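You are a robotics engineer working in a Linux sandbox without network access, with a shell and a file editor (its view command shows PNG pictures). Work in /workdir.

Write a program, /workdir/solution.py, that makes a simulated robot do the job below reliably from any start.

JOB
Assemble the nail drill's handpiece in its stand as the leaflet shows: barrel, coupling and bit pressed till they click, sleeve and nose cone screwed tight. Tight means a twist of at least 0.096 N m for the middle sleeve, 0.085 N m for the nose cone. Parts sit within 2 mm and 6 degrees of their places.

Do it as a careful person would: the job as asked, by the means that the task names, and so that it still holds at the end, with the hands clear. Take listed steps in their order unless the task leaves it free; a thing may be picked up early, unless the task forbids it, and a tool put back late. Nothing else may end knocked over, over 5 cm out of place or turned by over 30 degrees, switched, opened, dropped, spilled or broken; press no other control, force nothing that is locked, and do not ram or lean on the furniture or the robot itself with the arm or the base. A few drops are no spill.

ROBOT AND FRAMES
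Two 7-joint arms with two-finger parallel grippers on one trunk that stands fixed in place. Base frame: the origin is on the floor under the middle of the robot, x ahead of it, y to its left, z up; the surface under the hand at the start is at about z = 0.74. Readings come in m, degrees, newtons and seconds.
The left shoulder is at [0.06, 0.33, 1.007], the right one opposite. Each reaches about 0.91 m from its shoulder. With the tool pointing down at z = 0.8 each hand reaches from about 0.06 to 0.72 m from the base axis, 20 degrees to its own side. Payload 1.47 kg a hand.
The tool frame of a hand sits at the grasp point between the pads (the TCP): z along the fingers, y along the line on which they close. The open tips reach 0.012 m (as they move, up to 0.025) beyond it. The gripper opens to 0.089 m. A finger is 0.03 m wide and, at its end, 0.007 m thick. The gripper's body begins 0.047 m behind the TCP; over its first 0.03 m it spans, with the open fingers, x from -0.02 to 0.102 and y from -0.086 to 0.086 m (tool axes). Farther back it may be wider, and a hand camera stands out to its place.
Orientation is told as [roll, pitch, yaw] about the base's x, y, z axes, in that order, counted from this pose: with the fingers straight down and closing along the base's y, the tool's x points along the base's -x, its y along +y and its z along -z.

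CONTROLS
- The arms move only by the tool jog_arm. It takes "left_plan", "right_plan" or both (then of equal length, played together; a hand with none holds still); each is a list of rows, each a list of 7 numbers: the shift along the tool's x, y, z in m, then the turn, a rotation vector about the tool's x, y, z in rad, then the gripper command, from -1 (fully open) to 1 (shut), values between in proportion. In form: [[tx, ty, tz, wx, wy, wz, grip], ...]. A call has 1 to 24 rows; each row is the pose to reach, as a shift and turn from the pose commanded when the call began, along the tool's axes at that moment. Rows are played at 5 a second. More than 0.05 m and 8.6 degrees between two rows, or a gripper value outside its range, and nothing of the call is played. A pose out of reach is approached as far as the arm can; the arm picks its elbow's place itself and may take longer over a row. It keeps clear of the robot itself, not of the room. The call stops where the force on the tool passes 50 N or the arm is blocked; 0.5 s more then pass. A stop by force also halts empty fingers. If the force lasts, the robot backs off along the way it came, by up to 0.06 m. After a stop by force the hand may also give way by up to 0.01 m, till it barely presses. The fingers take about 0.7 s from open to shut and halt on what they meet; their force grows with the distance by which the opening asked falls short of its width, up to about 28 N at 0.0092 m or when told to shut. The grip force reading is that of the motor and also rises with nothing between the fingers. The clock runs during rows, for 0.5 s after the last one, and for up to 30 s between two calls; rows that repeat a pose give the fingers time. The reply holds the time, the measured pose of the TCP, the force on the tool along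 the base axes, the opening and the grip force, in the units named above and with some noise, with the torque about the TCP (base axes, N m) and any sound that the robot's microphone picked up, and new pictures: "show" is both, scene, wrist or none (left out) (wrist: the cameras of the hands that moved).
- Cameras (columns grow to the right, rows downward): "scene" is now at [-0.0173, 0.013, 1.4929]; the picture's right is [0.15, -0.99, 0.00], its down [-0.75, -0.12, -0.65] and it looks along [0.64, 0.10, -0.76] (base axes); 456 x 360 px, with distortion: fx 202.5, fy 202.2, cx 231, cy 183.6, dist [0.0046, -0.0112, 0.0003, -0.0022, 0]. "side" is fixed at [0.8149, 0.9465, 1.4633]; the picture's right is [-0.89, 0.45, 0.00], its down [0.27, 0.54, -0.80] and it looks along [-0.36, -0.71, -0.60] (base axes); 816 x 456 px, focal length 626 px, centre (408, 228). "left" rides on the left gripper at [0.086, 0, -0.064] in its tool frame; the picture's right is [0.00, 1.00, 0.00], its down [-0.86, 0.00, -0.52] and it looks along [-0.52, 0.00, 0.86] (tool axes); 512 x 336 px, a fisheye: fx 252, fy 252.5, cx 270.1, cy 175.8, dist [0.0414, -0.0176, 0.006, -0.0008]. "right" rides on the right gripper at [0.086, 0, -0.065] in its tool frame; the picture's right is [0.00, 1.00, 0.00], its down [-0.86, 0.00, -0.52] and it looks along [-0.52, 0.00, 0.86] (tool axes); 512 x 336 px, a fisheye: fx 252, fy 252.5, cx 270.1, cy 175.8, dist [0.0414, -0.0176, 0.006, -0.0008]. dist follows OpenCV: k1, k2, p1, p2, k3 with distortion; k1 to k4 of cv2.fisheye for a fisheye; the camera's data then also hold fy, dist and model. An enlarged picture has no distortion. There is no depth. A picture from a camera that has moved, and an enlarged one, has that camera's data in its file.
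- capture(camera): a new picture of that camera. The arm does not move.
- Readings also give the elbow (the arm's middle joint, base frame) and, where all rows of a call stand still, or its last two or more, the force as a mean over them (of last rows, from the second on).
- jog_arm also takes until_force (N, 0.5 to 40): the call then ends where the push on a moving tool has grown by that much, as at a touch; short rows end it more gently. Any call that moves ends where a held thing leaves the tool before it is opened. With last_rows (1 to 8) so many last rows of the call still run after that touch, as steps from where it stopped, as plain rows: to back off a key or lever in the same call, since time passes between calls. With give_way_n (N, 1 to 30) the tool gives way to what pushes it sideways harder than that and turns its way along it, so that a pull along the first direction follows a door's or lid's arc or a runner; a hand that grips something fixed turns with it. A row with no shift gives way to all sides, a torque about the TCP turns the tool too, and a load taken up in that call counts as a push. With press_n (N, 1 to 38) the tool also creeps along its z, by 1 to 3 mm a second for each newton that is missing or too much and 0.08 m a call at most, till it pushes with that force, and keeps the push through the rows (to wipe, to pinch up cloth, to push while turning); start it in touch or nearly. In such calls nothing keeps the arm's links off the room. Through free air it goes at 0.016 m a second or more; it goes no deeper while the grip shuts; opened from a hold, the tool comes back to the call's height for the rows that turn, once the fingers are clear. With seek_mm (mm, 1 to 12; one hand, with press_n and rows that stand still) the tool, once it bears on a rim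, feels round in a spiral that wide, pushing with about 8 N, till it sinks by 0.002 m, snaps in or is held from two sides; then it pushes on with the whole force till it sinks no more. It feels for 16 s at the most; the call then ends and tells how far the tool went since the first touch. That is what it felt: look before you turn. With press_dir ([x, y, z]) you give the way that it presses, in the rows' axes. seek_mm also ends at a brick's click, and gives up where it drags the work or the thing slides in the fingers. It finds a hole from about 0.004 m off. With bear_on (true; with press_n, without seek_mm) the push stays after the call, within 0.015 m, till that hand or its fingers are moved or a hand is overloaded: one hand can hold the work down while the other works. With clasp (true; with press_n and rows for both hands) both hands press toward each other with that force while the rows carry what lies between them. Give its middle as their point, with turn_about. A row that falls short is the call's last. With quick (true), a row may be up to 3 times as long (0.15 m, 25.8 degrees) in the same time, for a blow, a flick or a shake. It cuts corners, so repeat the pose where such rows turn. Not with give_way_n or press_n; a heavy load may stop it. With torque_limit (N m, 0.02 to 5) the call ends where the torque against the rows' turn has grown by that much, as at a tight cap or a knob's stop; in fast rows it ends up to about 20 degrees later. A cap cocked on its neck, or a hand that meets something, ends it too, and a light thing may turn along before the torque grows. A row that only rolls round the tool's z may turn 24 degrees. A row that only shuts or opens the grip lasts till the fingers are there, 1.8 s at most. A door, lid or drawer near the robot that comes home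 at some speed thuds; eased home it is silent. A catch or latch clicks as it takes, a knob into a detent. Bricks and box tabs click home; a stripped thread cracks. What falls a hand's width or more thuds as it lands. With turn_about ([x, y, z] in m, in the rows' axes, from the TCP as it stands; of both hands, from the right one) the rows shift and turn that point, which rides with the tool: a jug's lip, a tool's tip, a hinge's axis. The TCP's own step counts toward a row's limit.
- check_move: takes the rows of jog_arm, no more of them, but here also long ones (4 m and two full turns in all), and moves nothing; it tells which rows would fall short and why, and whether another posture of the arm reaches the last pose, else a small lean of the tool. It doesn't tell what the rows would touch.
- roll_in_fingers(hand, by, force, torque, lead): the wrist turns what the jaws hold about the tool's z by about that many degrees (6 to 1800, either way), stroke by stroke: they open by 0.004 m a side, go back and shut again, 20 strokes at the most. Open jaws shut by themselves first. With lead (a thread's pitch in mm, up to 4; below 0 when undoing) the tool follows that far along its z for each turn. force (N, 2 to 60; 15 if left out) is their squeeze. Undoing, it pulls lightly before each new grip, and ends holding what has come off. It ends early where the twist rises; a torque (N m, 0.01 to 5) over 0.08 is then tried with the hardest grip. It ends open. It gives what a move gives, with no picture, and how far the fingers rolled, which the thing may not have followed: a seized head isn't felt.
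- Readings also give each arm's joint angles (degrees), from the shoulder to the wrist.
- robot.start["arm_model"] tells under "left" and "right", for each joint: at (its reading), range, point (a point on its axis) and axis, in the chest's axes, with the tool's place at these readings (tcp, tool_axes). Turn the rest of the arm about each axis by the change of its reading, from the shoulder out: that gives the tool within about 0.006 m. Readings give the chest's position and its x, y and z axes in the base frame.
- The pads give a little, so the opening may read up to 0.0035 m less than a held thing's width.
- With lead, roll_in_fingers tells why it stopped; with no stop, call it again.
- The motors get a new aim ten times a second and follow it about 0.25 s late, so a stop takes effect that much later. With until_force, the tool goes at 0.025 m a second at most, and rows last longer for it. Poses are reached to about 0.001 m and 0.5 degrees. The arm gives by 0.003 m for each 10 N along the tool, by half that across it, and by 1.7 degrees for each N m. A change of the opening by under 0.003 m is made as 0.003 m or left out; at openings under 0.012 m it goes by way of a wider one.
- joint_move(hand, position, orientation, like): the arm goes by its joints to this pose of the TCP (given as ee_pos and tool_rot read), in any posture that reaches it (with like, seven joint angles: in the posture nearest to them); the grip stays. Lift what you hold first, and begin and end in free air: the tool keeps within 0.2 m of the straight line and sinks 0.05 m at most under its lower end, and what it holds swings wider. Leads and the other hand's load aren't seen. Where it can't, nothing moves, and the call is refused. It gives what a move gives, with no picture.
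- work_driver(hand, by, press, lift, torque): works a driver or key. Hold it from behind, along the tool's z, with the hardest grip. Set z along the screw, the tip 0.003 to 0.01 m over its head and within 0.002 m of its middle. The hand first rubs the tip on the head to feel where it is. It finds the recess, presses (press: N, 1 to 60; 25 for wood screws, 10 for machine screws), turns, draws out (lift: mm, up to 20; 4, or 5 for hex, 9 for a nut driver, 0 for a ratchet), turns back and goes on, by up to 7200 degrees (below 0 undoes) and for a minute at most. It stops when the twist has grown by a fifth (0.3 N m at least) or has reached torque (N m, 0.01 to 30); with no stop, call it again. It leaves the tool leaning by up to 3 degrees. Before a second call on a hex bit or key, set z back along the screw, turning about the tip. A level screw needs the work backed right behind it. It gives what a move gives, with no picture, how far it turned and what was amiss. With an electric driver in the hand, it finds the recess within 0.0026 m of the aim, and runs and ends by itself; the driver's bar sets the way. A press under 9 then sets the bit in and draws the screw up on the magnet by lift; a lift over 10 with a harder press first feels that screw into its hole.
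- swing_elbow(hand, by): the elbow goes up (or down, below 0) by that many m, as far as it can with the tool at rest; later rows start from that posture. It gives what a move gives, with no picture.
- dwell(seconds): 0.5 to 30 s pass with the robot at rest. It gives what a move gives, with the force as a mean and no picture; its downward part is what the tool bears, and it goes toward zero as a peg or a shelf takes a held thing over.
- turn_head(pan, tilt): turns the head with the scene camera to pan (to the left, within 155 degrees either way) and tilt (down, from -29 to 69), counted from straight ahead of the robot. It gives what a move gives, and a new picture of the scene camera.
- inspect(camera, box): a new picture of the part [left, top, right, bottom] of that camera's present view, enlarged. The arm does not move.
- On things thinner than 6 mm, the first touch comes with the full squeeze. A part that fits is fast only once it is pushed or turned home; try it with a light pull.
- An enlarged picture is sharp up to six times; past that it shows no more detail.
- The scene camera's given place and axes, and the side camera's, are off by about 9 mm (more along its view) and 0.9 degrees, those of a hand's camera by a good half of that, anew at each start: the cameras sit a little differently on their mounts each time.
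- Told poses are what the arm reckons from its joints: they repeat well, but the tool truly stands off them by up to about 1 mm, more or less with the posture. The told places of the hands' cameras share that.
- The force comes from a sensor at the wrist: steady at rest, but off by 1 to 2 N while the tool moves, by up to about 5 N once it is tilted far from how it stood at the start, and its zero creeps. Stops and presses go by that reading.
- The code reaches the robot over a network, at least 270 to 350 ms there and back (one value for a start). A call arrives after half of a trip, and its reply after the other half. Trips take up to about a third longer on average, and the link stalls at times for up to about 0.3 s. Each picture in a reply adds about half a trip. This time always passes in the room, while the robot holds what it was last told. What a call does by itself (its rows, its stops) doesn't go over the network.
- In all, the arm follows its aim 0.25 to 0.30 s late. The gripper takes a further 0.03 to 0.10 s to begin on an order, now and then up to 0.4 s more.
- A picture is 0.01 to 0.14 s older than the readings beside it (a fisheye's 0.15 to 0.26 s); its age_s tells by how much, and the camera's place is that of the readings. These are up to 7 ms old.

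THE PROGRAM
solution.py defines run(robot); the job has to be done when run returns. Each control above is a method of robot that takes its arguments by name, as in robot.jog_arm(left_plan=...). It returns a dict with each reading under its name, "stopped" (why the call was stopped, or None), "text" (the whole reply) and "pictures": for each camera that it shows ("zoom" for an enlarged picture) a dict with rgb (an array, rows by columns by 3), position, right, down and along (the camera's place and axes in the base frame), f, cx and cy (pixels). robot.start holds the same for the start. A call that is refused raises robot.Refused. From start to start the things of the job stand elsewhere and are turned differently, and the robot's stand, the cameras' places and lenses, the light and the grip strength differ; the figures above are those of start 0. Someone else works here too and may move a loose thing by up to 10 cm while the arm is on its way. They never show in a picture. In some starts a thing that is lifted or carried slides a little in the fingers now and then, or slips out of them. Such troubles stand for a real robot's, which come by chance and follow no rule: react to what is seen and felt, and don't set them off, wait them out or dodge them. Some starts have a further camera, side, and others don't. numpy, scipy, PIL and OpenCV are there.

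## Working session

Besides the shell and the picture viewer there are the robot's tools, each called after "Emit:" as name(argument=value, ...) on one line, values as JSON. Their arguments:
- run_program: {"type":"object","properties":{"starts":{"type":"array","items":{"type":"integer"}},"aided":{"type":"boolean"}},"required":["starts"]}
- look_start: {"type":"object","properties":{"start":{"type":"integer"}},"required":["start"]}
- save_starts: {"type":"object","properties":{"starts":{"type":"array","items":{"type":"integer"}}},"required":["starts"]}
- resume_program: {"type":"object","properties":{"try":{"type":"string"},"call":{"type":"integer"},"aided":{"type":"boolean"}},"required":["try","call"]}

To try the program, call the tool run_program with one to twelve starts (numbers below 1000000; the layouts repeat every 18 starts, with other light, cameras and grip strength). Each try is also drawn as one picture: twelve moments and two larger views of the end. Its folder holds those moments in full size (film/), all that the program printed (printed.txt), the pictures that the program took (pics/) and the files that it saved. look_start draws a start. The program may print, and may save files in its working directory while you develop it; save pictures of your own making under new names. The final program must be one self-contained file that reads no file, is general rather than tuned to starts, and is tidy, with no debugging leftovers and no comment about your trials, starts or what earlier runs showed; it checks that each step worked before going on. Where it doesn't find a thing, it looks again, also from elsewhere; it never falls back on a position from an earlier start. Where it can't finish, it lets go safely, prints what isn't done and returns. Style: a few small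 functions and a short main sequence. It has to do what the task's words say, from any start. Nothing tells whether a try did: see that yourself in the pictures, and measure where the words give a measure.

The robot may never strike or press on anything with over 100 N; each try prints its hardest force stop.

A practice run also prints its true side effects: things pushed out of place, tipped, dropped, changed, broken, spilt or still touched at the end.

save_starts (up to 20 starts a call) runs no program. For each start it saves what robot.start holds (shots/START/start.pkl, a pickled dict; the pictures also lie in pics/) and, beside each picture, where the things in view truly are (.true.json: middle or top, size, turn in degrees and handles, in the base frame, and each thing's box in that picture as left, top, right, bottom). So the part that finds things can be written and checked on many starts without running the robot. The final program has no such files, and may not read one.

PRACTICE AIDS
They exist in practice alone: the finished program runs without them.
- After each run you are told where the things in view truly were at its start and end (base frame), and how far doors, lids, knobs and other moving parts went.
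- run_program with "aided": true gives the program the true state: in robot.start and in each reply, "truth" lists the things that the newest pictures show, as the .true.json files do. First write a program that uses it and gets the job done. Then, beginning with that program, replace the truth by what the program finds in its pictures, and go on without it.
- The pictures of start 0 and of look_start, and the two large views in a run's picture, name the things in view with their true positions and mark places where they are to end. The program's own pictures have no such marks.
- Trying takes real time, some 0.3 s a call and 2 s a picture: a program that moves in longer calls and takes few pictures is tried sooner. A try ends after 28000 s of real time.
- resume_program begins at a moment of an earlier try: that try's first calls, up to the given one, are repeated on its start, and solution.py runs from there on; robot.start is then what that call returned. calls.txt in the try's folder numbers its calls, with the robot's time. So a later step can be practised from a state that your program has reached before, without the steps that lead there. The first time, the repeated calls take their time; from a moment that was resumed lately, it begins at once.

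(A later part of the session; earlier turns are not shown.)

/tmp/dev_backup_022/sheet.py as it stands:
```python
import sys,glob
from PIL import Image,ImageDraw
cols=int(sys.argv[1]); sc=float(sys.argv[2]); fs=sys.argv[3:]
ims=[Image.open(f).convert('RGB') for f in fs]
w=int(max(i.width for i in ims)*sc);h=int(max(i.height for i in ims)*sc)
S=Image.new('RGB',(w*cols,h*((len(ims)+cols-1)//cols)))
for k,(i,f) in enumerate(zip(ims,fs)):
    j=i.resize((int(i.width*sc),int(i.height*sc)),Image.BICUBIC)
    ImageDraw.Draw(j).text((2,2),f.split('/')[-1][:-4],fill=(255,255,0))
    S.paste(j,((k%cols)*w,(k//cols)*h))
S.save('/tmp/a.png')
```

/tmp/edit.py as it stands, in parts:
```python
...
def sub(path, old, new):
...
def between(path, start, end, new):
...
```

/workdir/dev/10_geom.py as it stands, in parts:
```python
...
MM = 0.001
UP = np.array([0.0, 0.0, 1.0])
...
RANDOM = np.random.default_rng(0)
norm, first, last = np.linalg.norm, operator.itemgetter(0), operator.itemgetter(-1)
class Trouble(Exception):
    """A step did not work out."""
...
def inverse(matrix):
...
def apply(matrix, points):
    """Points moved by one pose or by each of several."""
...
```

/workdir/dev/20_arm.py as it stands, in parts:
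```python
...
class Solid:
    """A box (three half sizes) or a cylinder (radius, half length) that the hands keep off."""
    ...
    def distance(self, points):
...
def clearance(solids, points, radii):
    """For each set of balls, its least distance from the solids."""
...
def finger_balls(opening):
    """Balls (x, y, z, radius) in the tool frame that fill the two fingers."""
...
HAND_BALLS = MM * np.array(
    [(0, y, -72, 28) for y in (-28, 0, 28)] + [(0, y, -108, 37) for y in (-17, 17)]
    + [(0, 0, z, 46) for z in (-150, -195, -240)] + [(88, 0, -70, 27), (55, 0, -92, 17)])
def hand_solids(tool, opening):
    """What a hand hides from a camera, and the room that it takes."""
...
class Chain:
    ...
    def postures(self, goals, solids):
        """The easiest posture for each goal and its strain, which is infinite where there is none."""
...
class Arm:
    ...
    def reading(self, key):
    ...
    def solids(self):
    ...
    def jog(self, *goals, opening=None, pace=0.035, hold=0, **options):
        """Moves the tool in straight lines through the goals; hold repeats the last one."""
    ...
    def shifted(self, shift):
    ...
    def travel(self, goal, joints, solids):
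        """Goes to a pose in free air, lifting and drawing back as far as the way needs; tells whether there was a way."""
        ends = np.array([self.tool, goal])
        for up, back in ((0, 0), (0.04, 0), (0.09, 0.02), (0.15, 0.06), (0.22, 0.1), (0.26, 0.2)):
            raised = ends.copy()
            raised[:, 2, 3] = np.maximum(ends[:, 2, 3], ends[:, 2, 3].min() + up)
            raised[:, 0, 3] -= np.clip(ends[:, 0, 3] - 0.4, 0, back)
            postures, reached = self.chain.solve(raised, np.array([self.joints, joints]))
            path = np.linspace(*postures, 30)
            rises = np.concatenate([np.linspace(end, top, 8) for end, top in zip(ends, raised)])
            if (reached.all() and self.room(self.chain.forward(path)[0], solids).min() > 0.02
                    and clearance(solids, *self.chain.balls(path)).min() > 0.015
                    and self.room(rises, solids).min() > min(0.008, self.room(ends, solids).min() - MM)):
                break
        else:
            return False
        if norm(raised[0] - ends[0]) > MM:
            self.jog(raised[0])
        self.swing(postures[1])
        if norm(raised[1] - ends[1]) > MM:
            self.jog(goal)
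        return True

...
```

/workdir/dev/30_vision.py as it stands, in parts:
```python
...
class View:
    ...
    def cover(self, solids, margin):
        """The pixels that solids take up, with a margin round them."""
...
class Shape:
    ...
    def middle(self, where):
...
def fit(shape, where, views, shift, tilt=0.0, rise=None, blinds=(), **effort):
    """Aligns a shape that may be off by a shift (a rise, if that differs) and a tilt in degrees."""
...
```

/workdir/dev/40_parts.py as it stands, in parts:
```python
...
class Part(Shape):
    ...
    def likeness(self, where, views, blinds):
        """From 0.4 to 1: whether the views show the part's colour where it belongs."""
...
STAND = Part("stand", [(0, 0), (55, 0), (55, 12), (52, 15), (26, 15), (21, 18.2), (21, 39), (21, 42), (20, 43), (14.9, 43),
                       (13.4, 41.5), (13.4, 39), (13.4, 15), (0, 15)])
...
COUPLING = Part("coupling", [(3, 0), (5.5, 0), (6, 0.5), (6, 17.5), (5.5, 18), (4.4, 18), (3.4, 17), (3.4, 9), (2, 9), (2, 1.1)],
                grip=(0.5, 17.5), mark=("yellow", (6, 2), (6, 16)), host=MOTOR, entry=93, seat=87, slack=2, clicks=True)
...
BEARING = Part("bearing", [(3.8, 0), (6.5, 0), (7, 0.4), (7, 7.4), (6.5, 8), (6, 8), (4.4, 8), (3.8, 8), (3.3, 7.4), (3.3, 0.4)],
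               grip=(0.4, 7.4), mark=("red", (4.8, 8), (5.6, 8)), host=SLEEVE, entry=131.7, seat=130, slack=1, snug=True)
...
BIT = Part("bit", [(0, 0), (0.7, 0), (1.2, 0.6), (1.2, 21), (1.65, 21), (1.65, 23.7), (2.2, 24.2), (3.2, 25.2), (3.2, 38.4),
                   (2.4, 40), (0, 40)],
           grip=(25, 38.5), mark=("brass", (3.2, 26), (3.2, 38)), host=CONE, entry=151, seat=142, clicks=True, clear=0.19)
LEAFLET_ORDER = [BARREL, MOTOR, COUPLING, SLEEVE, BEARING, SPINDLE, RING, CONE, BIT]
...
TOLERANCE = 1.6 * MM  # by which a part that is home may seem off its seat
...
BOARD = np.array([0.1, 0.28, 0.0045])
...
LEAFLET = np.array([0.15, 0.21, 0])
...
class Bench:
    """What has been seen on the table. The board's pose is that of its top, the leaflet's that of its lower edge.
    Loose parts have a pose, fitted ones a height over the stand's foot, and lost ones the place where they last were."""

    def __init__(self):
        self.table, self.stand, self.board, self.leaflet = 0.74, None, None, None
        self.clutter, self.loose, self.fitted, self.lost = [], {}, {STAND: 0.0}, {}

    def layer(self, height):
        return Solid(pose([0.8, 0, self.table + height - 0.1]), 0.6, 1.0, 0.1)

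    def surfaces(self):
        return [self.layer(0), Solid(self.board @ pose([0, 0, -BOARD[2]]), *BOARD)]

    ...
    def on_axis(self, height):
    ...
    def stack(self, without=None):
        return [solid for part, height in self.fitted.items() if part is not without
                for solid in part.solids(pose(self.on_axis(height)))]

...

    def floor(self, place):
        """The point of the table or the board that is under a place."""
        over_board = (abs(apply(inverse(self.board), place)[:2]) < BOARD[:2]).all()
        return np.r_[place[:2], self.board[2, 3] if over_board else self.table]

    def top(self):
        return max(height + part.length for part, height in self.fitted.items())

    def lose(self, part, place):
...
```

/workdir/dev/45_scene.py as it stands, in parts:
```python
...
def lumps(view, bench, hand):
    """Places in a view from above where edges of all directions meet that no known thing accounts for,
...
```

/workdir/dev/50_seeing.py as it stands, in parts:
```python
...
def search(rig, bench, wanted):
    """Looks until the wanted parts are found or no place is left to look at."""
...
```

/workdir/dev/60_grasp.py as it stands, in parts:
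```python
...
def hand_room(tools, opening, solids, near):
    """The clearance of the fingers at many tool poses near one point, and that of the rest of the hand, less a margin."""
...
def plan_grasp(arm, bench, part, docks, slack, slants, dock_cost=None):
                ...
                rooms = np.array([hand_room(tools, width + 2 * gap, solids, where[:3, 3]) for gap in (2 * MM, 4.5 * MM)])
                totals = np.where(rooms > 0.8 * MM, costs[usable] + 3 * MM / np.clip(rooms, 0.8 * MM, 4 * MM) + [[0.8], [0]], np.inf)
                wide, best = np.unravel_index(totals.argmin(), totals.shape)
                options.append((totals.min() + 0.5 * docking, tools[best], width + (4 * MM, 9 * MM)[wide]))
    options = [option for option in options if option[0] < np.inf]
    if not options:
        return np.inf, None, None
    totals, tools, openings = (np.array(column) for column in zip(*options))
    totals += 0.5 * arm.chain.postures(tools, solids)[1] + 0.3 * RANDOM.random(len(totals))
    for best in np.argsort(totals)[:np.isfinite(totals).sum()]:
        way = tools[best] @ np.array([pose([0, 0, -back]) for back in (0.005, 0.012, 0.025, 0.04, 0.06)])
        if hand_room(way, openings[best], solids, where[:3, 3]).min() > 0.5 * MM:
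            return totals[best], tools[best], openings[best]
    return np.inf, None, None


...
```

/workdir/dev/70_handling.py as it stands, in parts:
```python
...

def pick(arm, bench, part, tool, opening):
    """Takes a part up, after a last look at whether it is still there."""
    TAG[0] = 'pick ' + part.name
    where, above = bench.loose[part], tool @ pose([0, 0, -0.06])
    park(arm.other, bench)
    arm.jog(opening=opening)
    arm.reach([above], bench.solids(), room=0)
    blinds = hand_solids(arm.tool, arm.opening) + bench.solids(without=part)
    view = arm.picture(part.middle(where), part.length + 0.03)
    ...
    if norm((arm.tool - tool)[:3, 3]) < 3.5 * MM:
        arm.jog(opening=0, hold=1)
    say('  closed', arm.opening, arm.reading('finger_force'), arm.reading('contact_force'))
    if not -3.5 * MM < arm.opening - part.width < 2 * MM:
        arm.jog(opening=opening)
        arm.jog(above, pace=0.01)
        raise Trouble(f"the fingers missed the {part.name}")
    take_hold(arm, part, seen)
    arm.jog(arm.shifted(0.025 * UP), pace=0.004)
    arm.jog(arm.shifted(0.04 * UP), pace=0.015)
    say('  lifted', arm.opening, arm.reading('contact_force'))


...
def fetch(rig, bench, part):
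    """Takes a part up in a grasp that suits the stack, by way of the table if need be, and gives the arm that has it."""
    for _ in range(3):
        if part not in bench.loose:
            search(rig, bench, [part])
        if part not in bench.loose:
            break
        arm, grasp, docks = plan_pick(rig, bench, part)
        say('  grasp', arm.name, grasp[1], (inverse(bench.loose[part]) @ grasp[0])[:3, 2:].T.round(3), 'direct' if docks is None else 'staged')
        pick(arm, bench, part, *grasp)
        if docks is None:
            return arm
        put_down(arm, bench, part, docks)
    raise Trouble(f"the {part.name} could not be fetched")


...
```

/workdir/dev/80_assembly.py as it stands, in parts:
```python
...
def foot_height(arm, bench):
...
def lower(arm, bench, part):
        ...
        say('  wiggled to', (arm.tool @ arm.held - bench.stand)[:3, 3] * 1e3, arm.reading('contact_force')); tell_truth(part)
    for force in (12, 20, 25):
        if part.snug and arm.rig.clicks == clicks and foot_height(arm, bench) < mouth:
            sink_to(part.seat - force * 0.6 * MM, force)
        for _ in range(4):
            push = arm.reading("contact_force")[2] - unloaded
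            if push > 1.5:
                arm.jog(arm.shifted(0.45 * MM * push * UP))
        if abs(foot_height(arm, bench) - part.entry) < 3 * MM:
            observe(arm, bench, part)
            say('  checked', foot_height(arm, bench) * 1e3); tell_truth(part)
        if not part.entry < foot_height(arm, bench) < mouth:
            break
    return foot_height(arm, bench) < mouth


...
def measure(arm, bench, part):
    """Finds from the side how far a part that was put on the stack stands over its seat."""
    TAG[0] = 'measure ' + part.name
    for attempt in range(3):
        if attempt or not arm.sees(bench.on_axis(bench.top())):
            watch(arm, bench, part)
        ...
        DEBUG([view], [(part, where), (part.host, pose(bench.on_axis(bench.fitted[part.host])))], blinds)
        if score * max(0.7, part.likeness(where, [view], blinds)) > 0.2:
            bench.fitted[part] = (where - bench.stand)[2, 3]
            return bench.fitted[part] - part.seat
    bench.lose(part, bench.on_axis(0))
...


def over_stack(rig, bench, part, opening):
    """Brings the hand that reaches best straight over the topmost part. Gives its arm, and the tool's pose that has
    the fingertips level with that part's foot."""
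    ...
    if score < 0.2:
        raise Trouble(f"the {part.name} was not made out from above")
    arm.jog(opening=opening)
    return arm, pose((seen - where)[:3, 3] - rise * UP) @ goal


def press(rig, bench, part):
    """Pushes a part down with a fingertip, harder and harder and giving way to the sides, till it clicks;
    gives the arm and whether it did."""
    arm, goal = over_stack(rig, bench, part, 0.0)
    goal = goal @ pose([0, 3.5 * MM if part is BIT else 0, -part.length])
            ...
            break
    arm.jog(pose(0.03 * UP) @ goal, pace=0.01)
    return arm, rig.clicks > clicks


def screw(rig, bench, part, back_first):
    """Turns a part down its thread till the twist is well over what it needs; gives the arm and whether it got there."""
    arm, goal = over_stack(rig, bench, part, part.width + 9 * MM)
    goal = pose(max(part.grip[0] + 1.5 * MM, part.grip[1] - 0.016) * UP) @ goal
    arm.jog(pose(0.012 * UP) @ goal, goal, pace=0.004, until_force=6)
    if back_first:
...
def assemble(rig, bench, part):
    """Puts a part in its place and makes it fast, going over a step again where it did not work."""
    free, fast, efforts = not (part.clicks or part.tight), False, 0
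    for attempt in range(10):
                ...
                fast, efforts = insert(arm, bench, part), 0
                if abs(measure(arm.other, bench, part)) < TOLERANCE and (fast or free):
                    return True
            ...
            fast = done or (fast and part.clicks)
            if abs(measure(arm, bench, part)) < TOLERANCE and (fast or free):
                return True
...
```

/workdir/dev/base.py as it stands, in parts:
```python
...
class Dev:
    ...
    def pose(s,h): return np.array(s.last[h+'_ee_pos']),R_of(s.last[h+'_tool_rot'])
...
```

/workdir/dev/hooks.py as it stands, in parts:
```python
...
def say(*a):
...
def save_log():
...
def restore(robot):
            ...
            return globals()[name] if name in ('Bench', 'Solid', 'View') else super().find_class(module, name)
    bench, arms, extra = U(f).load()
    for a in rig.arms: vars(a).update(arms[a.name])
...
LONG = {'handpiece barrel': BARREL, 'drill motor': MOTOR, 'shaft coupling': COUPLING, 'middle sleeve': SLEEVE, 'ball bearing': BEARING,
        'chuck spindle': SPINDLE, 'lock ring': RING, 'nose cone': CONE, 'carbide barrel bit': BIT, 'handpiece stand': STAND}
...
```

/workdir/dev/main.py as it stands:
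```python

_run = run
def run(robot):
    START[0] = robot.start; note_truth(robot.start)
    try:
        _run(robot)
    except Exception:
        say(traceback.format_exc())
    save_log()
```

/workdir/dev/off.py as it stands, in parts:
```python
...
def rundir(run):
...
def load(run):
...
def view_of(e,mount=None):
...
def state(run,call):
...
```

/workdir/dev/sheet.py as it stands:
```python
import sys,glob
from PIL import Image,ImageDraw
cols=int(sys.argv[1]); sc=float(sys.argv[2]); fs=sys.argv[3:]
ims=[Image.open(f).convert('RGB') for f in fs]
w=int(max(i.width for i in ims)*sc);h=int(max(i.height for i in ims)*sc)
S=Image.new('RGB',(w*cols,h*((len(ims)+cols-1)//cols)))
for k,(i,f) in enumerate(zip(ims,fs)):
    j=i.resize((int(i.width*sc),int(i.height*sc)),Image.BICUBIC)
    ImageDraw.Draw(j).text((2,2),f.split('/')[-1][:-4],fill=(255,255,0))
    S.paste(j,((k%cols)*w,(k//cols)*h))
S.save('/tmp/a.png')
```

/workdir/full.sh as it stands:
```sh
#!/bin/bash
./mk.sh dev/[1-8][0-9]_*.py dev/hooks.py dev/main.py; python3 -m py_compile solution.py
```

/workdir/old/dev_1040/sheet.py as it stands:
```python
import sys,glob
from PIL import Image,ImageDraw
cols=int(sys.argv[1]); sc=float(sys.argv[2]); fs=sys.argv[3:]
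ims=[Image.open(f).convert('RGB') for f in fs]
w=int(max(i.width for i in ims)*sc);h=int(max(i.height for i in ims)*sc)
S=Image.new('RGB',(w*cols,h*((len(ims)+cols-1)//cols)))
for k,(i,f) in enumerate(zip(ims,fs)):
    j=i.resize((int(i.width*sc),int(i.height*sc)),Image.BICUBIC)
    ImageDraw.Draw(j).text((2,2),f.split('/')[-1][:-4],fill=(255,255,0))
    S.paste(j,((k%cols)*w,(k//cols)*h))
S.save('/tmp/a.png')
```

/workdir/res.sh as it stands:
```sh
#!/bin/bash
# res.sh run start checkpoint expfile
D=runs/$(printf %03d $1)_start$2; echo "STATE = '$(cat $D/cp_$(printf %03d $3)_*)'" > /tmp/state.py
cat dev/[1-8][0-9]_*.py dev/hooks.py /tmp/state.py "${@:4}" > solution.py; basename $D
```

```bash
cd /workdir; ls runs/024_start14/ | grep pick_coup; python3 - <<'EOF'
exec(open('/workdir/dev/off.py').read())
rig,b,_=state('24.14','*done_motor'); print(b.board, b.loose[COUPLING], b.table)
for j in pickle.load(open(rundir('24.14')+'/jogs.pkl','rb')):
    if 222<=j[1]<=292 and j[2].startswith('pick') and 'until_force' in j[6]: 
        print(j[1],j[3][:3,3],'->',j[4][:3,3],j[5][:3,3],j[5][:3,2],j[5][:3,1],j[8])
        T=j[4]; f=finger_balls(0.021); S=b.solids(COUPLING)
        print([(i,round(float(clearance([s],apply(T[None],f[:,:3]),f[:,3])[0])*1e3,1)) for i,s in enumerate(S) if clearance([s],apply(T[None],f[:,:3]),f[:,3])[0]<0.01], [(i,round(float(clearance([s],apply(T[None],HAND_BALLS[:,:3]),HAND_BALLS[:,3])[0])*1e3,1)) for i,s in enumerate(S) if clearance([s],apply(T[None],HAND_BALLS[:,:3]),HAND_BALLS[:,3])[0]<0.03])
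EOF
rm -f /tmp/a.png; python3 dev/sheet.py 3 0.8 runs/024_start14/d_*pick_coup*
```

```text
d_223_pick_coupling.jpg
d_240_pick_coupling.jpg
d_288_pick_coupling.jpg
[[ 1.      0.0055  0.      0.5913]
 [-0.0055  1.      0.      0.0991]
 [ 0.      0.      1.      0.7489]
 [ 0.      0.      0.      1.    ]] [[ 0.7149  0.0009  0.6993  0.7011]
 [ 0.6992 -0.0149 -0.7148  0.1619]
 [ 0.0098  0.9999 -0.0113  0.7469]
 [ 0.      0.      0.      1.    ]] 0.7398966076546691
224 [0.7065 0.1368 0.8278] -> [0.7092 0.142  0.7924] [0.7088 0.1419 0.792 ] [ 0.1189  0.1144 -0.9863] [-0.7107 -0.6839 -0.165 ] [-0.2  0.8  0.8]
[] [(19, 29.4), (21, 27.8)]
225 [0.7088 0.1419 0.792 ] -> [0.7123 0.1448 0.7677] [0.7116 0.1442 0.7754] [ 0.125   0.1155 -0.9854] [-0.7096 -0.6837 -0.1702] [0.  0.6 1.4]
[(0, 0.8), (1, 1.3)] [(2, 15.8), (18, 24.9), (19, 27.9), (20, 29.3)]
241 [0.7056 0.1372 0.8273] -> [0.7096 0.1419 0.7924] [0.7102 0.1425 0.7931] [ 0.1126  0.1159 -0.9868] [-0.7031 -0.6925 -0.1616] [0.2 0.  0.7]
[] [(2, 28.9), (21, 28.6)]
242 [0.7102 0.1425 0.7931] -> [0.7126 0.1448 0.7677] [0.7121 0.1441 0.7736] [ 0.1222  0.1136 -0.986 ] [-0.7077 -0.6866 -0.1668] [ 0.  -0.1  0.8]
[(0, 0.8), (1, 1.6)] [(2, 14.8), (18, 25.5), (19, 28.6), (20, 30.0)]
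289 [0.7063 0.1369 0.8277] -> [0.7093 0.1424 0.7925] [0.709  0.1419 0.7926] [ 0.1249  0.1107 -0.986 ] [-0.7097 -0.6845 -0.1668] [-0.3 -0.1  0.8]
[] [(2, 29.6), (19, 29.8), (21, 28.2)]
290 [0.709  0.1419 0.7926] -> [0.7124 0.1452 0.7679] [0.7126 0.1457 0.7678] [ 0.1249  0.1107 -0.986 ] [-0.7097 -0.6845 -0.1668] [ 0.6 -0.3  1.3]
[(0, 0.9), (1, 1.5)] [(2, 15.4), (18, 25.3), (19, 28.2), (20, 29.6)]
```

View /tmp/a.png

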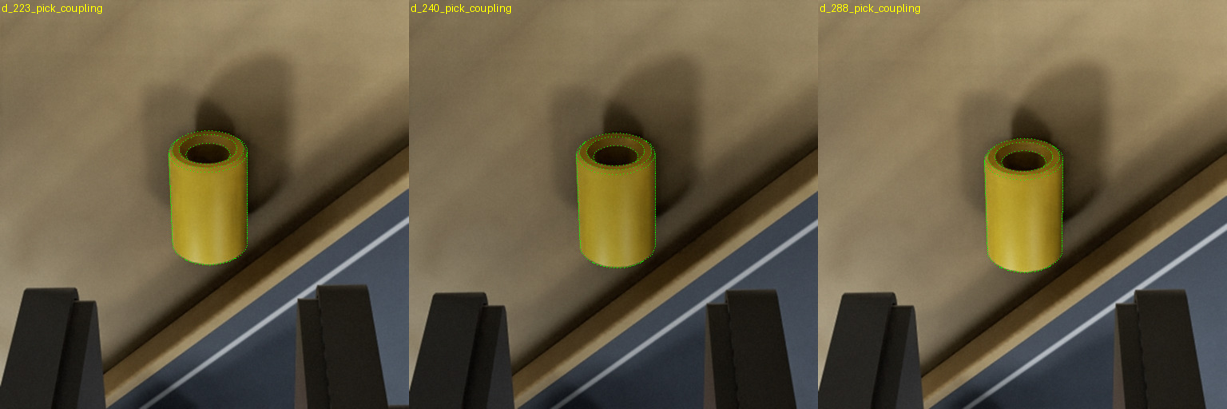

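```bash
cd /workdir; cp -r dev /tmp/dev_backup_024; cat /tmp/edit.py; cat > /tmp/over.py <<'EOF'
exec(open('/workdir/dev/off.py').read())
names={v:k for k,v in LONG.items()}
for run in ['24.%d'%k for k in (14,1,3,4,9,11,12,13,15,16)]+['22.2','22.5','22.7']:
    L=load(run); rig,bench,_=state(run,'*searched')
    es=[e for e in L if e['tag'].startswith('over')]
    for a,b in zip(es,es[1:]):
        if b['n']-a['n']!=2 or a['tag']!=b['tag']: continue
        part=[p for p in LEAFLET_ORDER if 'over '+p.name==a['tag']][0]
        if part not in (BEARING,COUPLING,BIT): continue
        bench.fitted={STAND:0,**{p:p.seat for p in LEAFLET_ORDER[:LEAFLET_ORDER.index(part)]}}
        t=b['truth'][names[part]]; h=t['centre'][2]-0.752-part.length/2
        if h<part.seat-0.003: continue
        bench.fitted[part]=h; where=pose(bench.on_axis(h)); views=[]
        for e in (a,b):
            v=view_of(e); v.ignored=v.cover(hand_solids(e['tools'][e['cam']],e['widths'][e['cam']]),MM); views.append(v)
        seen,s=fit(part,where,views,0.0015,0,0.001,bench.stack(without=part),rounds=18)
        host=part.host; hw=pose(bench.on_axis(host.seat)); bench.fitted.pop(part)
        hs,s2=fit(host,pose((seen-where)[:3,3]*[.5,.5,0])@hw,views,0.0015,1,0.0005,bench.stack(without=host)+part.solids(seen),rounds=18)
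        off=apply(inverse(hs),seen[:3,3])[:2]*1e3
        print(run,b['n'],part.name,'h %.1f'%(h*1e3),'seen',((seen-where)[:2,3]*1e3).round(1),'%.2f host %.2f'%(s,s2),'off %.1f'%norm(off))
EOF
python3 /tmp/over.py
```

```text
import re
def sub(path, old, new):
    s = open(path).read()
    assert s.count(old) == 1, (path, s.count(old), old[:60])
    open(path, 'w').write(s.replace(old, new))
def between(path, start, end, new):
    s = open(path).read()
    i = s.index(start); j = s.index(end, i) if end else len(s)
    open(path, 'w').write(s[:i] + new + s[j:])
24.14 335 coupling h 93.0 seen [-1.2  0.8] 0.35 host 0.30 off 0.1
24.14 359 coupling h 87.0 seen [-1.6  0.9] 0.40 host 0.26 off 0.2
24.14 587 bearing h 133.0 seen [-3.6  4.9] 0.39 host 0.37 off 6.2
24.1 261 coupling h 92.0 seen [0.9 1.3] 0.30 host 0.29 off 0.9
24.3 289 coupling h 92.0 seen [-0.9  0.7] 0.48 host 0.31 off 0.1
24.3 418 bearing h 132.0 seen [-0.2  0.5] 0.46 host 0.55 off 0.2
24.4 283 coupling h 93.0 seen [-1.5 -1. ] 0.44 host 0.44 off 0.5
24.9 265 coupling h 93.0 seen [-1.1  0.5] 0.49 host 0.39 off 0.2
24.11 297 coupling h 92.0 seen [ 0.2 -0. ] 0.53 host 0.46 off 0.2
24.11 430 bearing h 132.0 seen [ 0.6 -0.6] 0.38 host 0.53 off 0.4
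24.12 295 coupling h 93.0 seen [ 0.4 -0.7] 0.40 host 0.37 off 0.4
24.13 325 coupling h 92.0 seen [ 1.5 -1.3] 0.40 host 0.32 off 0.2
24.15 270 coupling h 93.0 seen [-1.3 -0.7] 0.39 host 0.39 off 0.3
24.16 265 coupling h 92.0 seen [-1.4 -0.9] 0.37 host 0.30 off 0.4
24.16 500 bearing h 130.0 seen [-0.5  0.1] 0.39 host 0.44 off 0.4
22.2 276 coupling h 92.0 seen [ 0.1 -0.1] 0.49 host 0.32 off 0.4
22.2 425 bearing h 133.0 seen [ 0.2 -2.9] 0.37 host 0.41 off 0.7
22.7 339 coupling h 93.0 seen [-0.7  0.2] 0.42 host 0.28 off 0.6
22.7 541 bearing h 132.0 seen [-2.1  1.1] 0.35 host 0.43 off 0.4
```

```bash
cd /workdir; cat > /tmp/p1.py <<'EOF'
exec(open('/tmp/edit.py').read())
D='/workdir/dev/'
sub(D+'20_arm.py','''        for up, back in ((0, 0), (0.04, 0), (0.09, 0.02), (0.15, 0.06), (0.22, 0.1), (0.26, 0.2)):''',
'''        for up, back in ((0, 0), (0.04, 0), (0.09, 0.02), (0.04, 0.05), (0.15, 0.06), (0.09, 0.1), (0.22, 0.1), (0.15, 0.17), (0.26, 0.25)):''')
sub(D+'40_parts.py','''    Loose parts have a pose, fitted ones a height over the stand's foot, and lost ones the place where they last were."""''',
'''    Loose parts have a pose, fitted ones a height over the stand's foot, and lost ones the place where they last were.
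    Shunned are the tool poses from which the part now wanted could not be taken."""''')
sub(D+'40_parts.py','''self.clutter, self.loose, self.fitted, self.lost = [], {}, {STAND: 0.0}, {}''','''self.clutter, self.loose, self.fitted, self.lost, self.shunned = [], {}, {STAND: 0.0}, {}, []''')
sub(D+'40_parts.py','''        return [self.layer(0), Solid(self.board @ pose([0, 0, -BOARD[2]]), *BOARD)]''',
'''        """What a part can lie on: the table, the board and the stand's base."""
        return [self.layer(0), Solid(self.board @ pose([0, 0, -BOARD[2]]), *BOARD), STAND.solids(self.stand)[0]]''')
sub(D+'40_parts.py','''        return [solid for part, height in self.fitted.items() if part is not without
                for solid in part.solids(pose(self.on_axis(height)))]''',
'''        """The stand's neck and what is fitted."""
        return [solid for part, height in self.fitted.items() if part is not without
                for solid in part.solids(pose(self.on_axis(height)))[part is STAND:]]''')
between(D+'40_parts.py','    def floor(self, place):','    def top(self):','''    def floor(self, place):
        """The point of the surfaces that is under a place."""
        tops = [solid.where[2, 3] + solid.half[-1] for solid in self.surfaces() if solid.distance(np.r_[place[:2], solid.where[2, 3]]) < 0]
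        return np.r_[place[:2], max(tops, default=self.table)]

''')
sub(D+'60_grasp.py','''    totals += 0.5 * arm.chain.postures(tools, solids)[1] + 0.3 * RANDOM.random(len(totals))
''','''    totals += 0.5 * arm.chain.postures(tools, solids)[1] + 0.3 * RANDOM.random(len(totals))
    totals += 1.5 * sum(norm(tools - tool, axis=(1, 2)) < 0.45 for tool in bench.shunned)
''')
sub(D+'60_grasp.py','''        if hand_room(way, openings[best], solids, where[:3, 3]).min() > 0.5 * MM:''',
'''        if hand_room(way, openings[best], solids, where[:3, 3]).min() > 0.5 * MM and arm.chain.postures(way[-1:], solids)[1] < np.inf:''')
sub(D+'70_handling.py','''        pick(arm, bench, part, *grasp)
''','''        bench.shunned.append(grasp[0])
        pick(arm, bench, part, *grasp)
        bench.shunned.clear()
''')
sub(D+'70_handling.py','''    arm.jog(arm.shifted(0.025 * UP), pace=0.004)
    arm.jog(arm.shifted(0.04 * UP), pace=0.015)
    say('  lifted', arm.opening, arm.reading('contact_force'))
''','''    lift(arm, bench, part)
    say('  lifted', arm.opening, arm.reading('contact_force'))
''')
sub(D+'70_handling.py','''def pick(arm, bench, part, tool, opening):''','''def lift(arm, bench, part):
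    """Raises a part that was just taken; one that lay behind the leaflet is drawn out sideways first."""
    behind, aside, _ = apply(inverse(bench.leaflet), part.middle(arm.source))
    way_out = np.sign(aside) * max(0, LEAFLET[1] + part.length / 2 + 0.012 - abs(aside)) * (behind > 0) * bench.leaflet[:3, 1]
    arm.jog(arm.shifted(4 * MM * UP), arm.shifted(4 * MM * UP + way_out), arm.shifted(0.025 * UP + way_out), pace=0.004)
    arm.jog(arm.shifted(0.04 * UP), pace=0.015)


def pick(arm, bench, part, tool, opening):''')
sub(D+'80_assembly.py','''        if abs(foot_height(arm, bench) - part.entry) < 3 * MM:
            observe''','''        if abs(foot_height(arm, bench) - part.entry) < 3 * MM and part is not BEARING:
            observe''')
sub(D+'80_assembly.py','''        if score * max(0.7, part.likeness(where, [view], blinds)) > 0.2:
            bench.fitted[part] = (where - bench.stand)[2, 3]
            return bench.fitted[part] - part.seat''','''        height = (where - bench.stand)[2, 3]
        if score * max(0.7, part.likeness(where, [view], blinds)) > 0.2 and height > part.seat - 3 * MM:
            bench.fitted[part] = height
            return height - part.seat''')
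sub(D+'80_assembly.py','''        raise Trouble(f"the {part.name} was not made out from above")
''','''        raise Trouble(f"the {part.name} was not made out from above")
    if part.snug and off_centre(bench, part, seen, views) > 2.2 * MM:
        del bench.fitted[part]
        bench.loose[part] = seen
        raise Trouble(f"the {part.name} sits on the rim")
''')
sub(D+'80_assembly.py','''def over_stack(rig, bench, part, opening):''','''def off_centre(bench, part, where, views):
    """How far views from above show a part's foot to be from the axis of its host, if they show the host."""
    halfway = pose((where - bench.stand)[:3, 3] * [0.5, 0.5, 0] + bench.on_axis(part.host.seat))
    host, score = fit(part.host, halfway, views, 0.0015, 1, 0.0005, bench.stack(without=part.host), rounds=18)
    say('  off centre', apply(inverse(host), where[:3, 3])[:2] * 1e3, score)
    return norm(apply(inverse(host), where[:3, 3])[:2]) * (score > 0.25)


def over_stack(rig, bench, part, opening):''')
EOF
python3 /tmp/p1.py; sed -i 's/^    bench, arms, extra = U(f).load()/    bench, arms, extra = U(f).load(); vars(bench).setdefault("shunned", [])/' dev/hooks.py
cat > /tmp/base.py <<'EOF'
exec(open('/workdir/dev/off.py').read())
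for run in ['24.%d'%k for k in (14,1,3,4,9,11,12,13,15,16,17,5)]:
    L=load(run); rig,bench,_=state(run,'*searched'); out=[]
    for e in L:
        if e['tag']!='survey': continue
        bench.loose={p:e['note']['loose'][p.name] for p in LEAFLET_ORDER if p.name in e['note']['loose']}
        if run=='24.14' and e['n']>600: bench.fitted={STAND:0,**{p:p.seat for p in LEAFLET_ORDER[:4]}}
        elif e['n']>200: continue
        for s,p in lumps(view_of(e),bench,hand_solids(e['tools'][e['cam']],e['widths'][e['cam']])):
            d=(p-bench.on_axis(0))[:2]
            if norm(d)<0.062: out.append((e['n'],round(float(s),2),(d*1e3).round().tolist()))
    print(run,out[:14])
EOF
python3 /tmp/base.py
```

```text
24.14 [(675, 0.44, [-17.0, 41.0]), (708, 0.42, [-18.0, 37.0]), (751, 0.42, [-16.0, 41.0]), (862, 0.43, [-16.0, 41.0]), (896, 0.44, [-17.0, 37.0]), (940, 0.41, [-14.0, 41.0])]
24.1 []
24.3 []
24.4 []
24.9 []
24.11 []
24.12 []
24.13 [(71, 0.13, [44.0, 42.0])]
24.15 []
24.16 []
24.17 []
24.5 []
```

```bash
cd /workdir; sed -i 's/if abs(measure(arm.other, bench, part)) < TOLERANCE/if measure(arm.other, bench, part) < TOLERANCE/; s/if abs(measure(arm, bench, part)) < TOLERANCE/if measure(arm, bench, part) < TOLERANCE/' dev/80_assembly.py; python3 - <<'EOF'
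import pickle,glob,numpy as np
for d in sorted(glob.glob('/workdir/runs/02[0-4]_start*')):
    if 'done bit' not in open(d+'/out.txt').read(): continue
    T=pickle.load(open(d+'/log.pkl','rb'))[-1]['truth']; s=np.array(T['handpiece stand']['centre'])
    print(d[-11:],[( ((np.array(T[n]['centre'])-s)[:2]*1e3).round().astype(int).tolist(),T[n]['tilt']) for n in ('handpiece barrel','middle sleeve','nose cone','carbide barrel bit')])
EOF
ls start0 start0/pics; ls runs/024_start4
```

```text
022_start10 [([0, -1], 0), ([1, -1], 0), ([1, -1], 0), ([1, -1], 1)]
/022_start2 [([0, 0], 0), ([0, 0], 0), ([0, 0], 0), ([-1, -1], 1)]
/022_start6 [([0, 0], 0), ([0, 0], 0), ([0, 0], 0), ([0, 0], 1)]
/022_start7 [([1, 0], 0), ([1, 0], 0), ([1, 0], 0), ([1, 0], 0)]
/024_start1 [([0, 0], 1), ([0, -1], 1), ([0, -1], 1), ([0, -2], 0)]
024_start11 [([0, 0], 0), ([0, 0], 0), ([0, 0], 0), ([0, 0], 1)]
024_start13 [([0, 0], 1), ([0, 1], 1), ([0, 1], 1), ([-1, 1], 1)]
024_start15 [([0, 0], 0), ([0, 0], 0), ([1, 0], 0), ([0, 0], 0)]
024_start16 [([0, 0], 0), ([0, 0], 0), ([0, 0], 0), ([-1, -1], 0)]
/024_start3 [([0, 0], 0), ([-1, 1], 0), ([-1, 1], 0), ([-1, 1], 1)]
/024_start4 [([0, 0], 0), ([0, 0], 0), ([0, 0], 0), ([1, 0], 0)]
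/024_start9 [([0, 0], 0), ([0, -1], 0), ([0, -1], 0), ([0, -1], 0)]
start0:
pics

start0/pics:
000_left.json
000_left.png
000_right.json
000_right.png
000_scene.json
000_scene.png
000_side.json
000_side.png
calls.txt
cp_119_searched.txt
cp_178_done_barrel.txt
cp_214_done_motor.txt
cp_299_done_coupling.txt
cp_356_done_middle_sleeve.txt
cp_399_done_bearing.txt
cp_431_done_spindle.txt
cp_465_done_lock_ring.txt
cp_518_done_nose_cone.txt
cp_551_done_bit.txt
d_125_pick_barrel.jpg
d_142_insert_barrel.jpg
d_154_measure_barrel.jpg
d_163_over_barrel.jpg
d_178_measure_barrel.jpg
d_184_pick_motor.jpg
d_200_insert_motor.jpg
d_214_measure_motor.jpg
d_219_pick_coupling.jpg
d_243_pick_coupling.jpg
d_260_insert_coupling.jpg
d_270_insert_coupling.jpg
d_273_measure_coupling.jpg
d_283_over_coupling.jpg
d_299_measure_coupling.jpg
d_305_pick_middle_sleeve.jpg
d_322_insert_middle_sleeve.jpg
d_333_insert_middle_sleeve.jpg
d_336_measure_middle_sleeve.jpg
d_347_over_middle_sleeve.jpg
d_356_measure_middle_sleeve.jpg
d_361_pick_bearing.jpg
d_378_insert_bearing.jpg
d_396_insert_bearing.jpg
d_399_measure_bearing.jpg
d_405_pick_spindle.jpg
d_420_insert_spindle.jpg
d_431_measure_spindle.jpg
d_436_pick_lock_ring.jpg
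d_451_insert_lock_ring.jpg
d_465_measure_lock_ring.jpg
d_472_pick_nose_cone.jpg
d_487_insert_nose_cone.jpg
d_496_insert_nose_cone.jpg
d_499_measure_nose_cone.jpg
d_507_over_nose_cone.jpg
d_518_measure_nose_cone.jpg
d_524_pick_bit.jpg
d_539_insert_bit.jpg
d_551_measure_bit.jpg
film
film.png
jogs.pkl
log.pkl
out.txt
pics
printed.txt
solution.py
```

```bash
cd /workdir; python3 - <<'EOF'
import glob,re,numpy as np
rows=[]
for d in sorted(glob.glob('/workdir/runs/02[2-4]_start*')):
    lines=open(d+'/out.txt').read().split('\n'); st=tr=None
    for i,l in enumerate(lines):
        m=re.search(r'truth (.*?) \[(.*?)\]',l)
        if m:
            v=np.array(eval(m[2]))
            if m[1]=='stand': st=v
            else: tr=(m[1],v)
        m=re.search(r'over (\w+) \[(.*?)\]',l)
        if m and tr[0] in('middle sleeve','nose cone'):
            after=[np.array(eval(re.search(r'\[(.*?)\]',x)[1])) for x in lines[i:i+14] if 'truth '+tr[0] in x][:1]
            s=np.array(eval(m[2]))[:2]; t=(tr[1]-st)[:2]*1e3
            if after: rows.append([*s,*t,*((after[0]-st)[:2]*1e3)]); print(d[-7:],tr[0][:6],m[1][0],s.round(1),t.round(),((after[0]-st)[:2]*1e3).round())
r=np.array(rows); print('rms seen',np.sqrt((r[:,:2]**2).mean()),'true',np.sqrt((r[:,2:4]**2).mean()),'seen-true',np.sqrt(((r[:,:2]-r[:,2:4])**2).mean()),'after',np.sqrt((r[:,4:]**2).mean()))
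EOF
```

```text
start10 middle r [-0.8  0.1] [-1.  0.] [0. 1.]
start10 nose c r [ 1.1 -1.1] [ 2. -2.] [ 1. -1.]
_start6 middle l [0.4 0.1] [0. 1.] [0. 0.]
_start6 nose c l [ 1. -0.] [0. 1.] [0. 0.]
_start7 middle l [-0.8  0.9] [-1.  1.] [-1.  1.]
_start7 nose c l [ 1.  -0.6] [1. 0.] [0. 1.]
_start9 middle l [ 0.4 -2.2] [-1. -1.] [0. 1.]
_start9 nose c l [-0.7 -2. ] [-2. -1.] [0. 1.]
_start1 middle r [-0.3  1. ] [-1. -1.] [-1. -1.]
_start1 nose c r [ 0.1 -0.4] [-1.  0.] [ 0. -2.]
start11 middle r [-0.4  0. ] [-1.  1.] [0. 0.]
start11 nose c r [-1.  -0.2] [-1. -1.] [ 0. -1.]
start12 middle r [-0.4  0.1] [-1.  0.] [ 0. -1.]
start13 middle l [ 0.3 -0.5] [0. 0.] [0. 0.]
start13 nose c l [-0.2 -0.5] [0. 0.] [-1.  2.]
start14 middle l [-2.4  1. ] [-2.  1.] [-1. -1.]
start15 middle l [-0.6 -0.3] [0. 0.] [1. 1.]
start15 nose c l [ 2.6 -0. ] [2. 1.] [1. 0.]
start16 middle r [0.2 0.1] [0. 0.] [0. 0.]
start16 nose c r [-0.7 -1. ] [-1. -1.] [-1. -1.]
_start3 middle l [-1.1  0.1] [-1.  0.] [0. 1.]
_start3 nose c l [-1.7  1.4] [-2.  2.] [-1.  1.]
_start4 middle r [0.  2.7] [0. 1.] [ 0. -1.]
_start4 nose c r [ 1.5 -0.6] [ 2. -1.] [0. 0.]
_start9 middle l [0.1 0.9] [0. 0.] [ 1. -1.]
_start9 nose c l [ 0.4 -1. ] [ 0. -1.] [ 0. -1.]
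rms seen 1.0148586329177538 true 1.0469736606781697 seen-true 0.7150978729409114 after 0.8204126541423672
```

```bash
cd /workdir; cat > /tmp/p2.py <<'EOF'
exec(open('/tmp/edit.py').read())
D='/workdir/dev/'
sub(D+'80_assembly.py','''    """Turns a part down its thread till the twist is well over what it needs; gives the arm and whether it got there."""
    arm, goal = over_stack(rig, bench, part, part.width + 9 * MM)
    goal = pose(max(part.grip[0] + 1.5 * MM, part.grip[1] - 0.016) * UP) @ goal
''','''    """Turns a part down its thread till the twist is well over what it needs, drawing a stack that leans upright;
    gives the arm and whether it got there."""
    arm, goal = over_stack(rig, bench, part, part.width + 9 * MM)
    goal = pose(np.r_[0.6 * (bench.stand - goal)[:2, 3], max(part.grip[0] + 1.5 * MM, part.grip[1] - 0.016)]) @ goal
''')
EOF
python3 /tmp/p2.py; cat > /tmp/e14.py <<'EOF'
def run(robot):
    rig, bench, _ = restore(robot)
    try:
        bench.lose(BEARING, bench.on_axis(0))
        say('result', assemble(rig, bench, BEARING))
    except Exception:
        say(traceback.format_exc())
    save_log()
EOF
./res.sh 24 14 449 /tmp/e14.py; sed -n '608,618p' runs/024_start14/calls.txt
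```

```text
024_start14
608 1375.5 s joint_move
609 1377.0 s jog_arm
610 1377.3 s inspect
611 1380.0 s joint_move
612 1382.0 s joint_move
613 1382.4 s inspect
614 1385.1 s joint_move
615 1387.3 s joint_move
616 1388.8 s jog_arm
617 1392.5 s jog_arm
618 1392.9 s inspect
```

Emit:
resume_program(try="024_start14", call=614, aided=true)

```text
start 14: the program ran to its end; ended at 1527 s after 67 calls; force stops 0; side effects: none; picture: runs/025_start14/film.png
truly, at the start (base frame, m): handpiece stand middle [0.61, 0.105, 0.772], turned -108.0 degrees; drill motor middle [0.589, 0.45, 0.774], turned 92.0 degrees; ball bearing middle [0.642, 0.0, 0.76], turned -90.0 degrees; chuck spindle middle [0.642, -0.065, 0.777], turned -90.0 degrees; lock ring middle [0.621, -0.189, 0.754], turned 39.0 degrees; handpiece barrel middle [0.555, 0.373, 0.762], turned 72.0 degrees; shaft coupling middle [0.707, 0.156, 0.746], turned -46.0 degrees; middle sleeve middle [0.671, 0.22, 0.763], turned 177.0 degrees; nose cone middle [0.515, -0.042, 0.763], turned 28.0 degrees; carbide barrel bit middle [0.556, -0.1, 0.769], turned -90.0 degrees; handpiece lesson board middle [0.592, 0.1, 0.755], turned -90.0 degrees; pink t-shirt middle [0.699, -0.317, 0.784], its own corners (two of the hem, then the upper outer ends) [[0.605, -0.325, 0.743], [0.709, -0.299, 0.742], [0.618, -0.446, 0.752], [0.63, -0.258, 0.741]], the middle of its top edge [0.809, -0.349, 0.745], 12% lying open
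truly, at the end (base frame, m): handpiece stand middle [0.61, 0.105, 0.772], turned -108.0 degrees; drill motor middle [0.609, 0.105, 0.814], turned 69.0 degrees; ball bearing middle [0.606, 0.105, 0.888], turned 60.0 degrees; chuck spindle middle [0.642, -0.065, 0.777], turned -90.0 degrees; lock ring middle [0.621, -0.19, 0.754], turned 41.0 degrees; handpiece barrel middle [0.61, 0.105, 0.797], turned 103.0 degrees; shaft coupling middle [0.608, 0.105, 0.848], turned 106.0 degrees; middle sleeve middle [0.608, 0.105, 0.852], turned 165.0 degrees; nose cone middle [0.515, -0.042, 0.763], turned 28.0 degrees; handpiece lesson board middle [0.592, 0.1, 0.755], turned -90.0 degrees; leaflet middle [0.855, 0.092, 0.873], turned -92.0 degrees; pink t-shirt middle [0.699, -0.317, 0.784], its own corners (two of the hem, then the upper outer ends) [[0.605, -0.325, 0.743], [0.709, -0.299, 0.742], [0.618, -0.446, 0.752], [0.63, -0.258, 0.741]], the middle of its top edge [0.809, -0.349, 0.745], 12% lying open
```

```bash
cd /workdir; sed -E 's/([0-9]\.[0-9]{2})[0-9]+/\1/g' runs/025_start14/out.txt | grep -v "changed by as much" | cut -c1-130 | head -60; python3 - <<'EOF'
import pickle
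T=pickle.load(open('/workdir/runs/025_start14/log.pkl','rb'))[-1]['truth']
for n in ('ball bearing','middle sleeve','handpiece barrel'): print(T[n]['centre'],T[n]['tilt'])
EOF
```

```text
1538   examine left [0.61, 0.10, 0.78] bit 0.31
1545     #456 found nose cone 0.09 alt 0.08 flip 0.06 err 177.5 tilt 103/0 [0.58, 0.12, 0.78] [-0.13, 0.96, -0.23]
1548   survey [0.61, 0.10, 0.78] [0.39, 0.36, 0.35, 0.32, 0.32, 0.3, 0.23, 0.2]
1553   examine left [0.50, 0.10, 0.75] nose cone 0.21
1561     #464 found nose cone 0.15 alt 0.12 flip 0.12 err 133.9 tilt 100/0 [0.51, 0.09, 0.76] [0.98, -0.0, -0.18]
1568   examine left [0.57, 0.16, 0.75] bearing 0.33
1575     #472 found bearing 0.38 alt 0.14 flip 0.37 err 0.8 tilt 90/90 [0.57, 0.17, 0.75] [-0.45, 0.89, -0.01]
1576   plan left 0 8.09
1576   plan right 0 8.26
1576   grasp left 0.02 [[-0.01, 1.0, 0.0], [0.0, -0.02, 0.01]] direct
1580   last look 0.47 [0.07, -0.57, -0.49] 0.41
1584   at grasp [0.35, 0.62, -0.95] [-0.2, 0.4, 0.5] None
1586   closed 0.01 28.0 [-0.3, 0.2, 0.7]
1590   lifted 0.01 [-0.2, 0.0, 0.1]
1596   !refused joint_move was refused: it found no way 
1614     register middle sleeve 0.36 [-2.08, -0.90, 0.36] 1.11 from -65 10
1624     register middle sleeve 0.39 [-0.55, 2.03, 0.47] 1.51 from -166 -7
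1624   held [4.49, -2.06, -0.67] tilt 0.43 score [0.22, 0.25, 0.25, 0.25] off [4.09, -2.30]
1627     register middle sleeve 0.41 [-0.61, 2.22, 0.54] 1.46 from -166 -7
1637     register middle sleeve 0.29 [-2.22, -1.03, 0.30] 1.50 from -65 0
1637   held [0.40, 0.42, 0.57] tilt 1.33 score [0.28, 0.28, 0.19, 0.25] off [0.61, 0.21]
1646   poised [-0.94, 0.24, 134.96] [-2.2, 0.6, 1.1]
1650   lowered to [-0.00, -0.39, 132.08] [-2.0, 1.0, 1.7]
1650    truth bearing [0.60, 0.10, 0.88] yaw 60.0 tilt 178 [0.88, 0.89]
1661   wiggled to [0.24, -0.73, 132.00] [-3.4, 1.1, 4.9]
1661    truth bearing [0.60, 0.10, 0.88] yaw 60.0 tilt 178 [0.88, 0.89]
1665   lowered to [0.42, -1.57, 130.91] [-0.7, 0.4, -0.6]
1665    truth bearing [0.60, 0.10, 0.88] yaw 60.0 tilt 174 [0.88, 0.89]
1669     register middle sleeve 0.37 [-2.21, -1.02, -0.36] 1.22 from -65 0
1669   measured [-1.19, 0.67, 131.12] tilt 4.26 0.48
1669    truth bearing [0.60, 0.10, 0.88] yaw 60.0 tilt 175 [0.88, 0.89]
1669    truth stand [0.61, 0.10, 0.77] yaw -108.0 tilt 0 [0.74, 0.79]
1670 result True
[0.606, 0.105, 0.888] 175
[0.608, 0.105, 0.852] 2
[0.61, 0.105, 0.797] 2
```

```bash
cd /workdir; cat > /tmp/p3.py <<'EOF'
exec(open('/tmp/edit.py').read())
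D='/workdir/dev/'
sub(D+'80_assembly.py','''        if abs(foot_height(arm, bench) - part.entry) < 3 * MM and part is not BEARING:
            observe''','''        if part is BEARING:  # the fingers hide it in its seat
            break
        if abs(foot_height(arm, bench) - part.entry) < 3 * MM:
            observe''')
sub(D+'80_assembly.py','''    gives the arm and whether it did."""
    arm, goal = over_stack(rig, bench, part, 0.0)''','''    gives the arm and whether it did, if it is a part that clicks."""
    arm, goal = over_stack(rig, bench, part, 0.0)''')
sub(D+'80_assembly.py','''    arm.jog(pose(0.03 * UP) @ goal, pace=0.01)
    return arm, rig.clicks > clicks''','''    arm.jog(pose(0.03 * UP) @ goal, pace=0.01)
    return arm, rig.clicks > clicks or not part.clicks''')
sub(D+'80_assembly.py','''free, fast, efforts = not (part.clicks or part.tight), False, 0''','''free, fast, efforts = not (part.snug or part.tight), False, 0''')
sub(D+'80_assembly.py','''            if measure(arm, bench, part) < TOLERANCE and (fast or free):
                return True
            raise''','''            if measure(arm, bench, part) < TOLERANCE and fast:
                return True
            raise''')
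EOF
python3 /tmp/p3.py; ./full.sh
```

```text
(no output)
```

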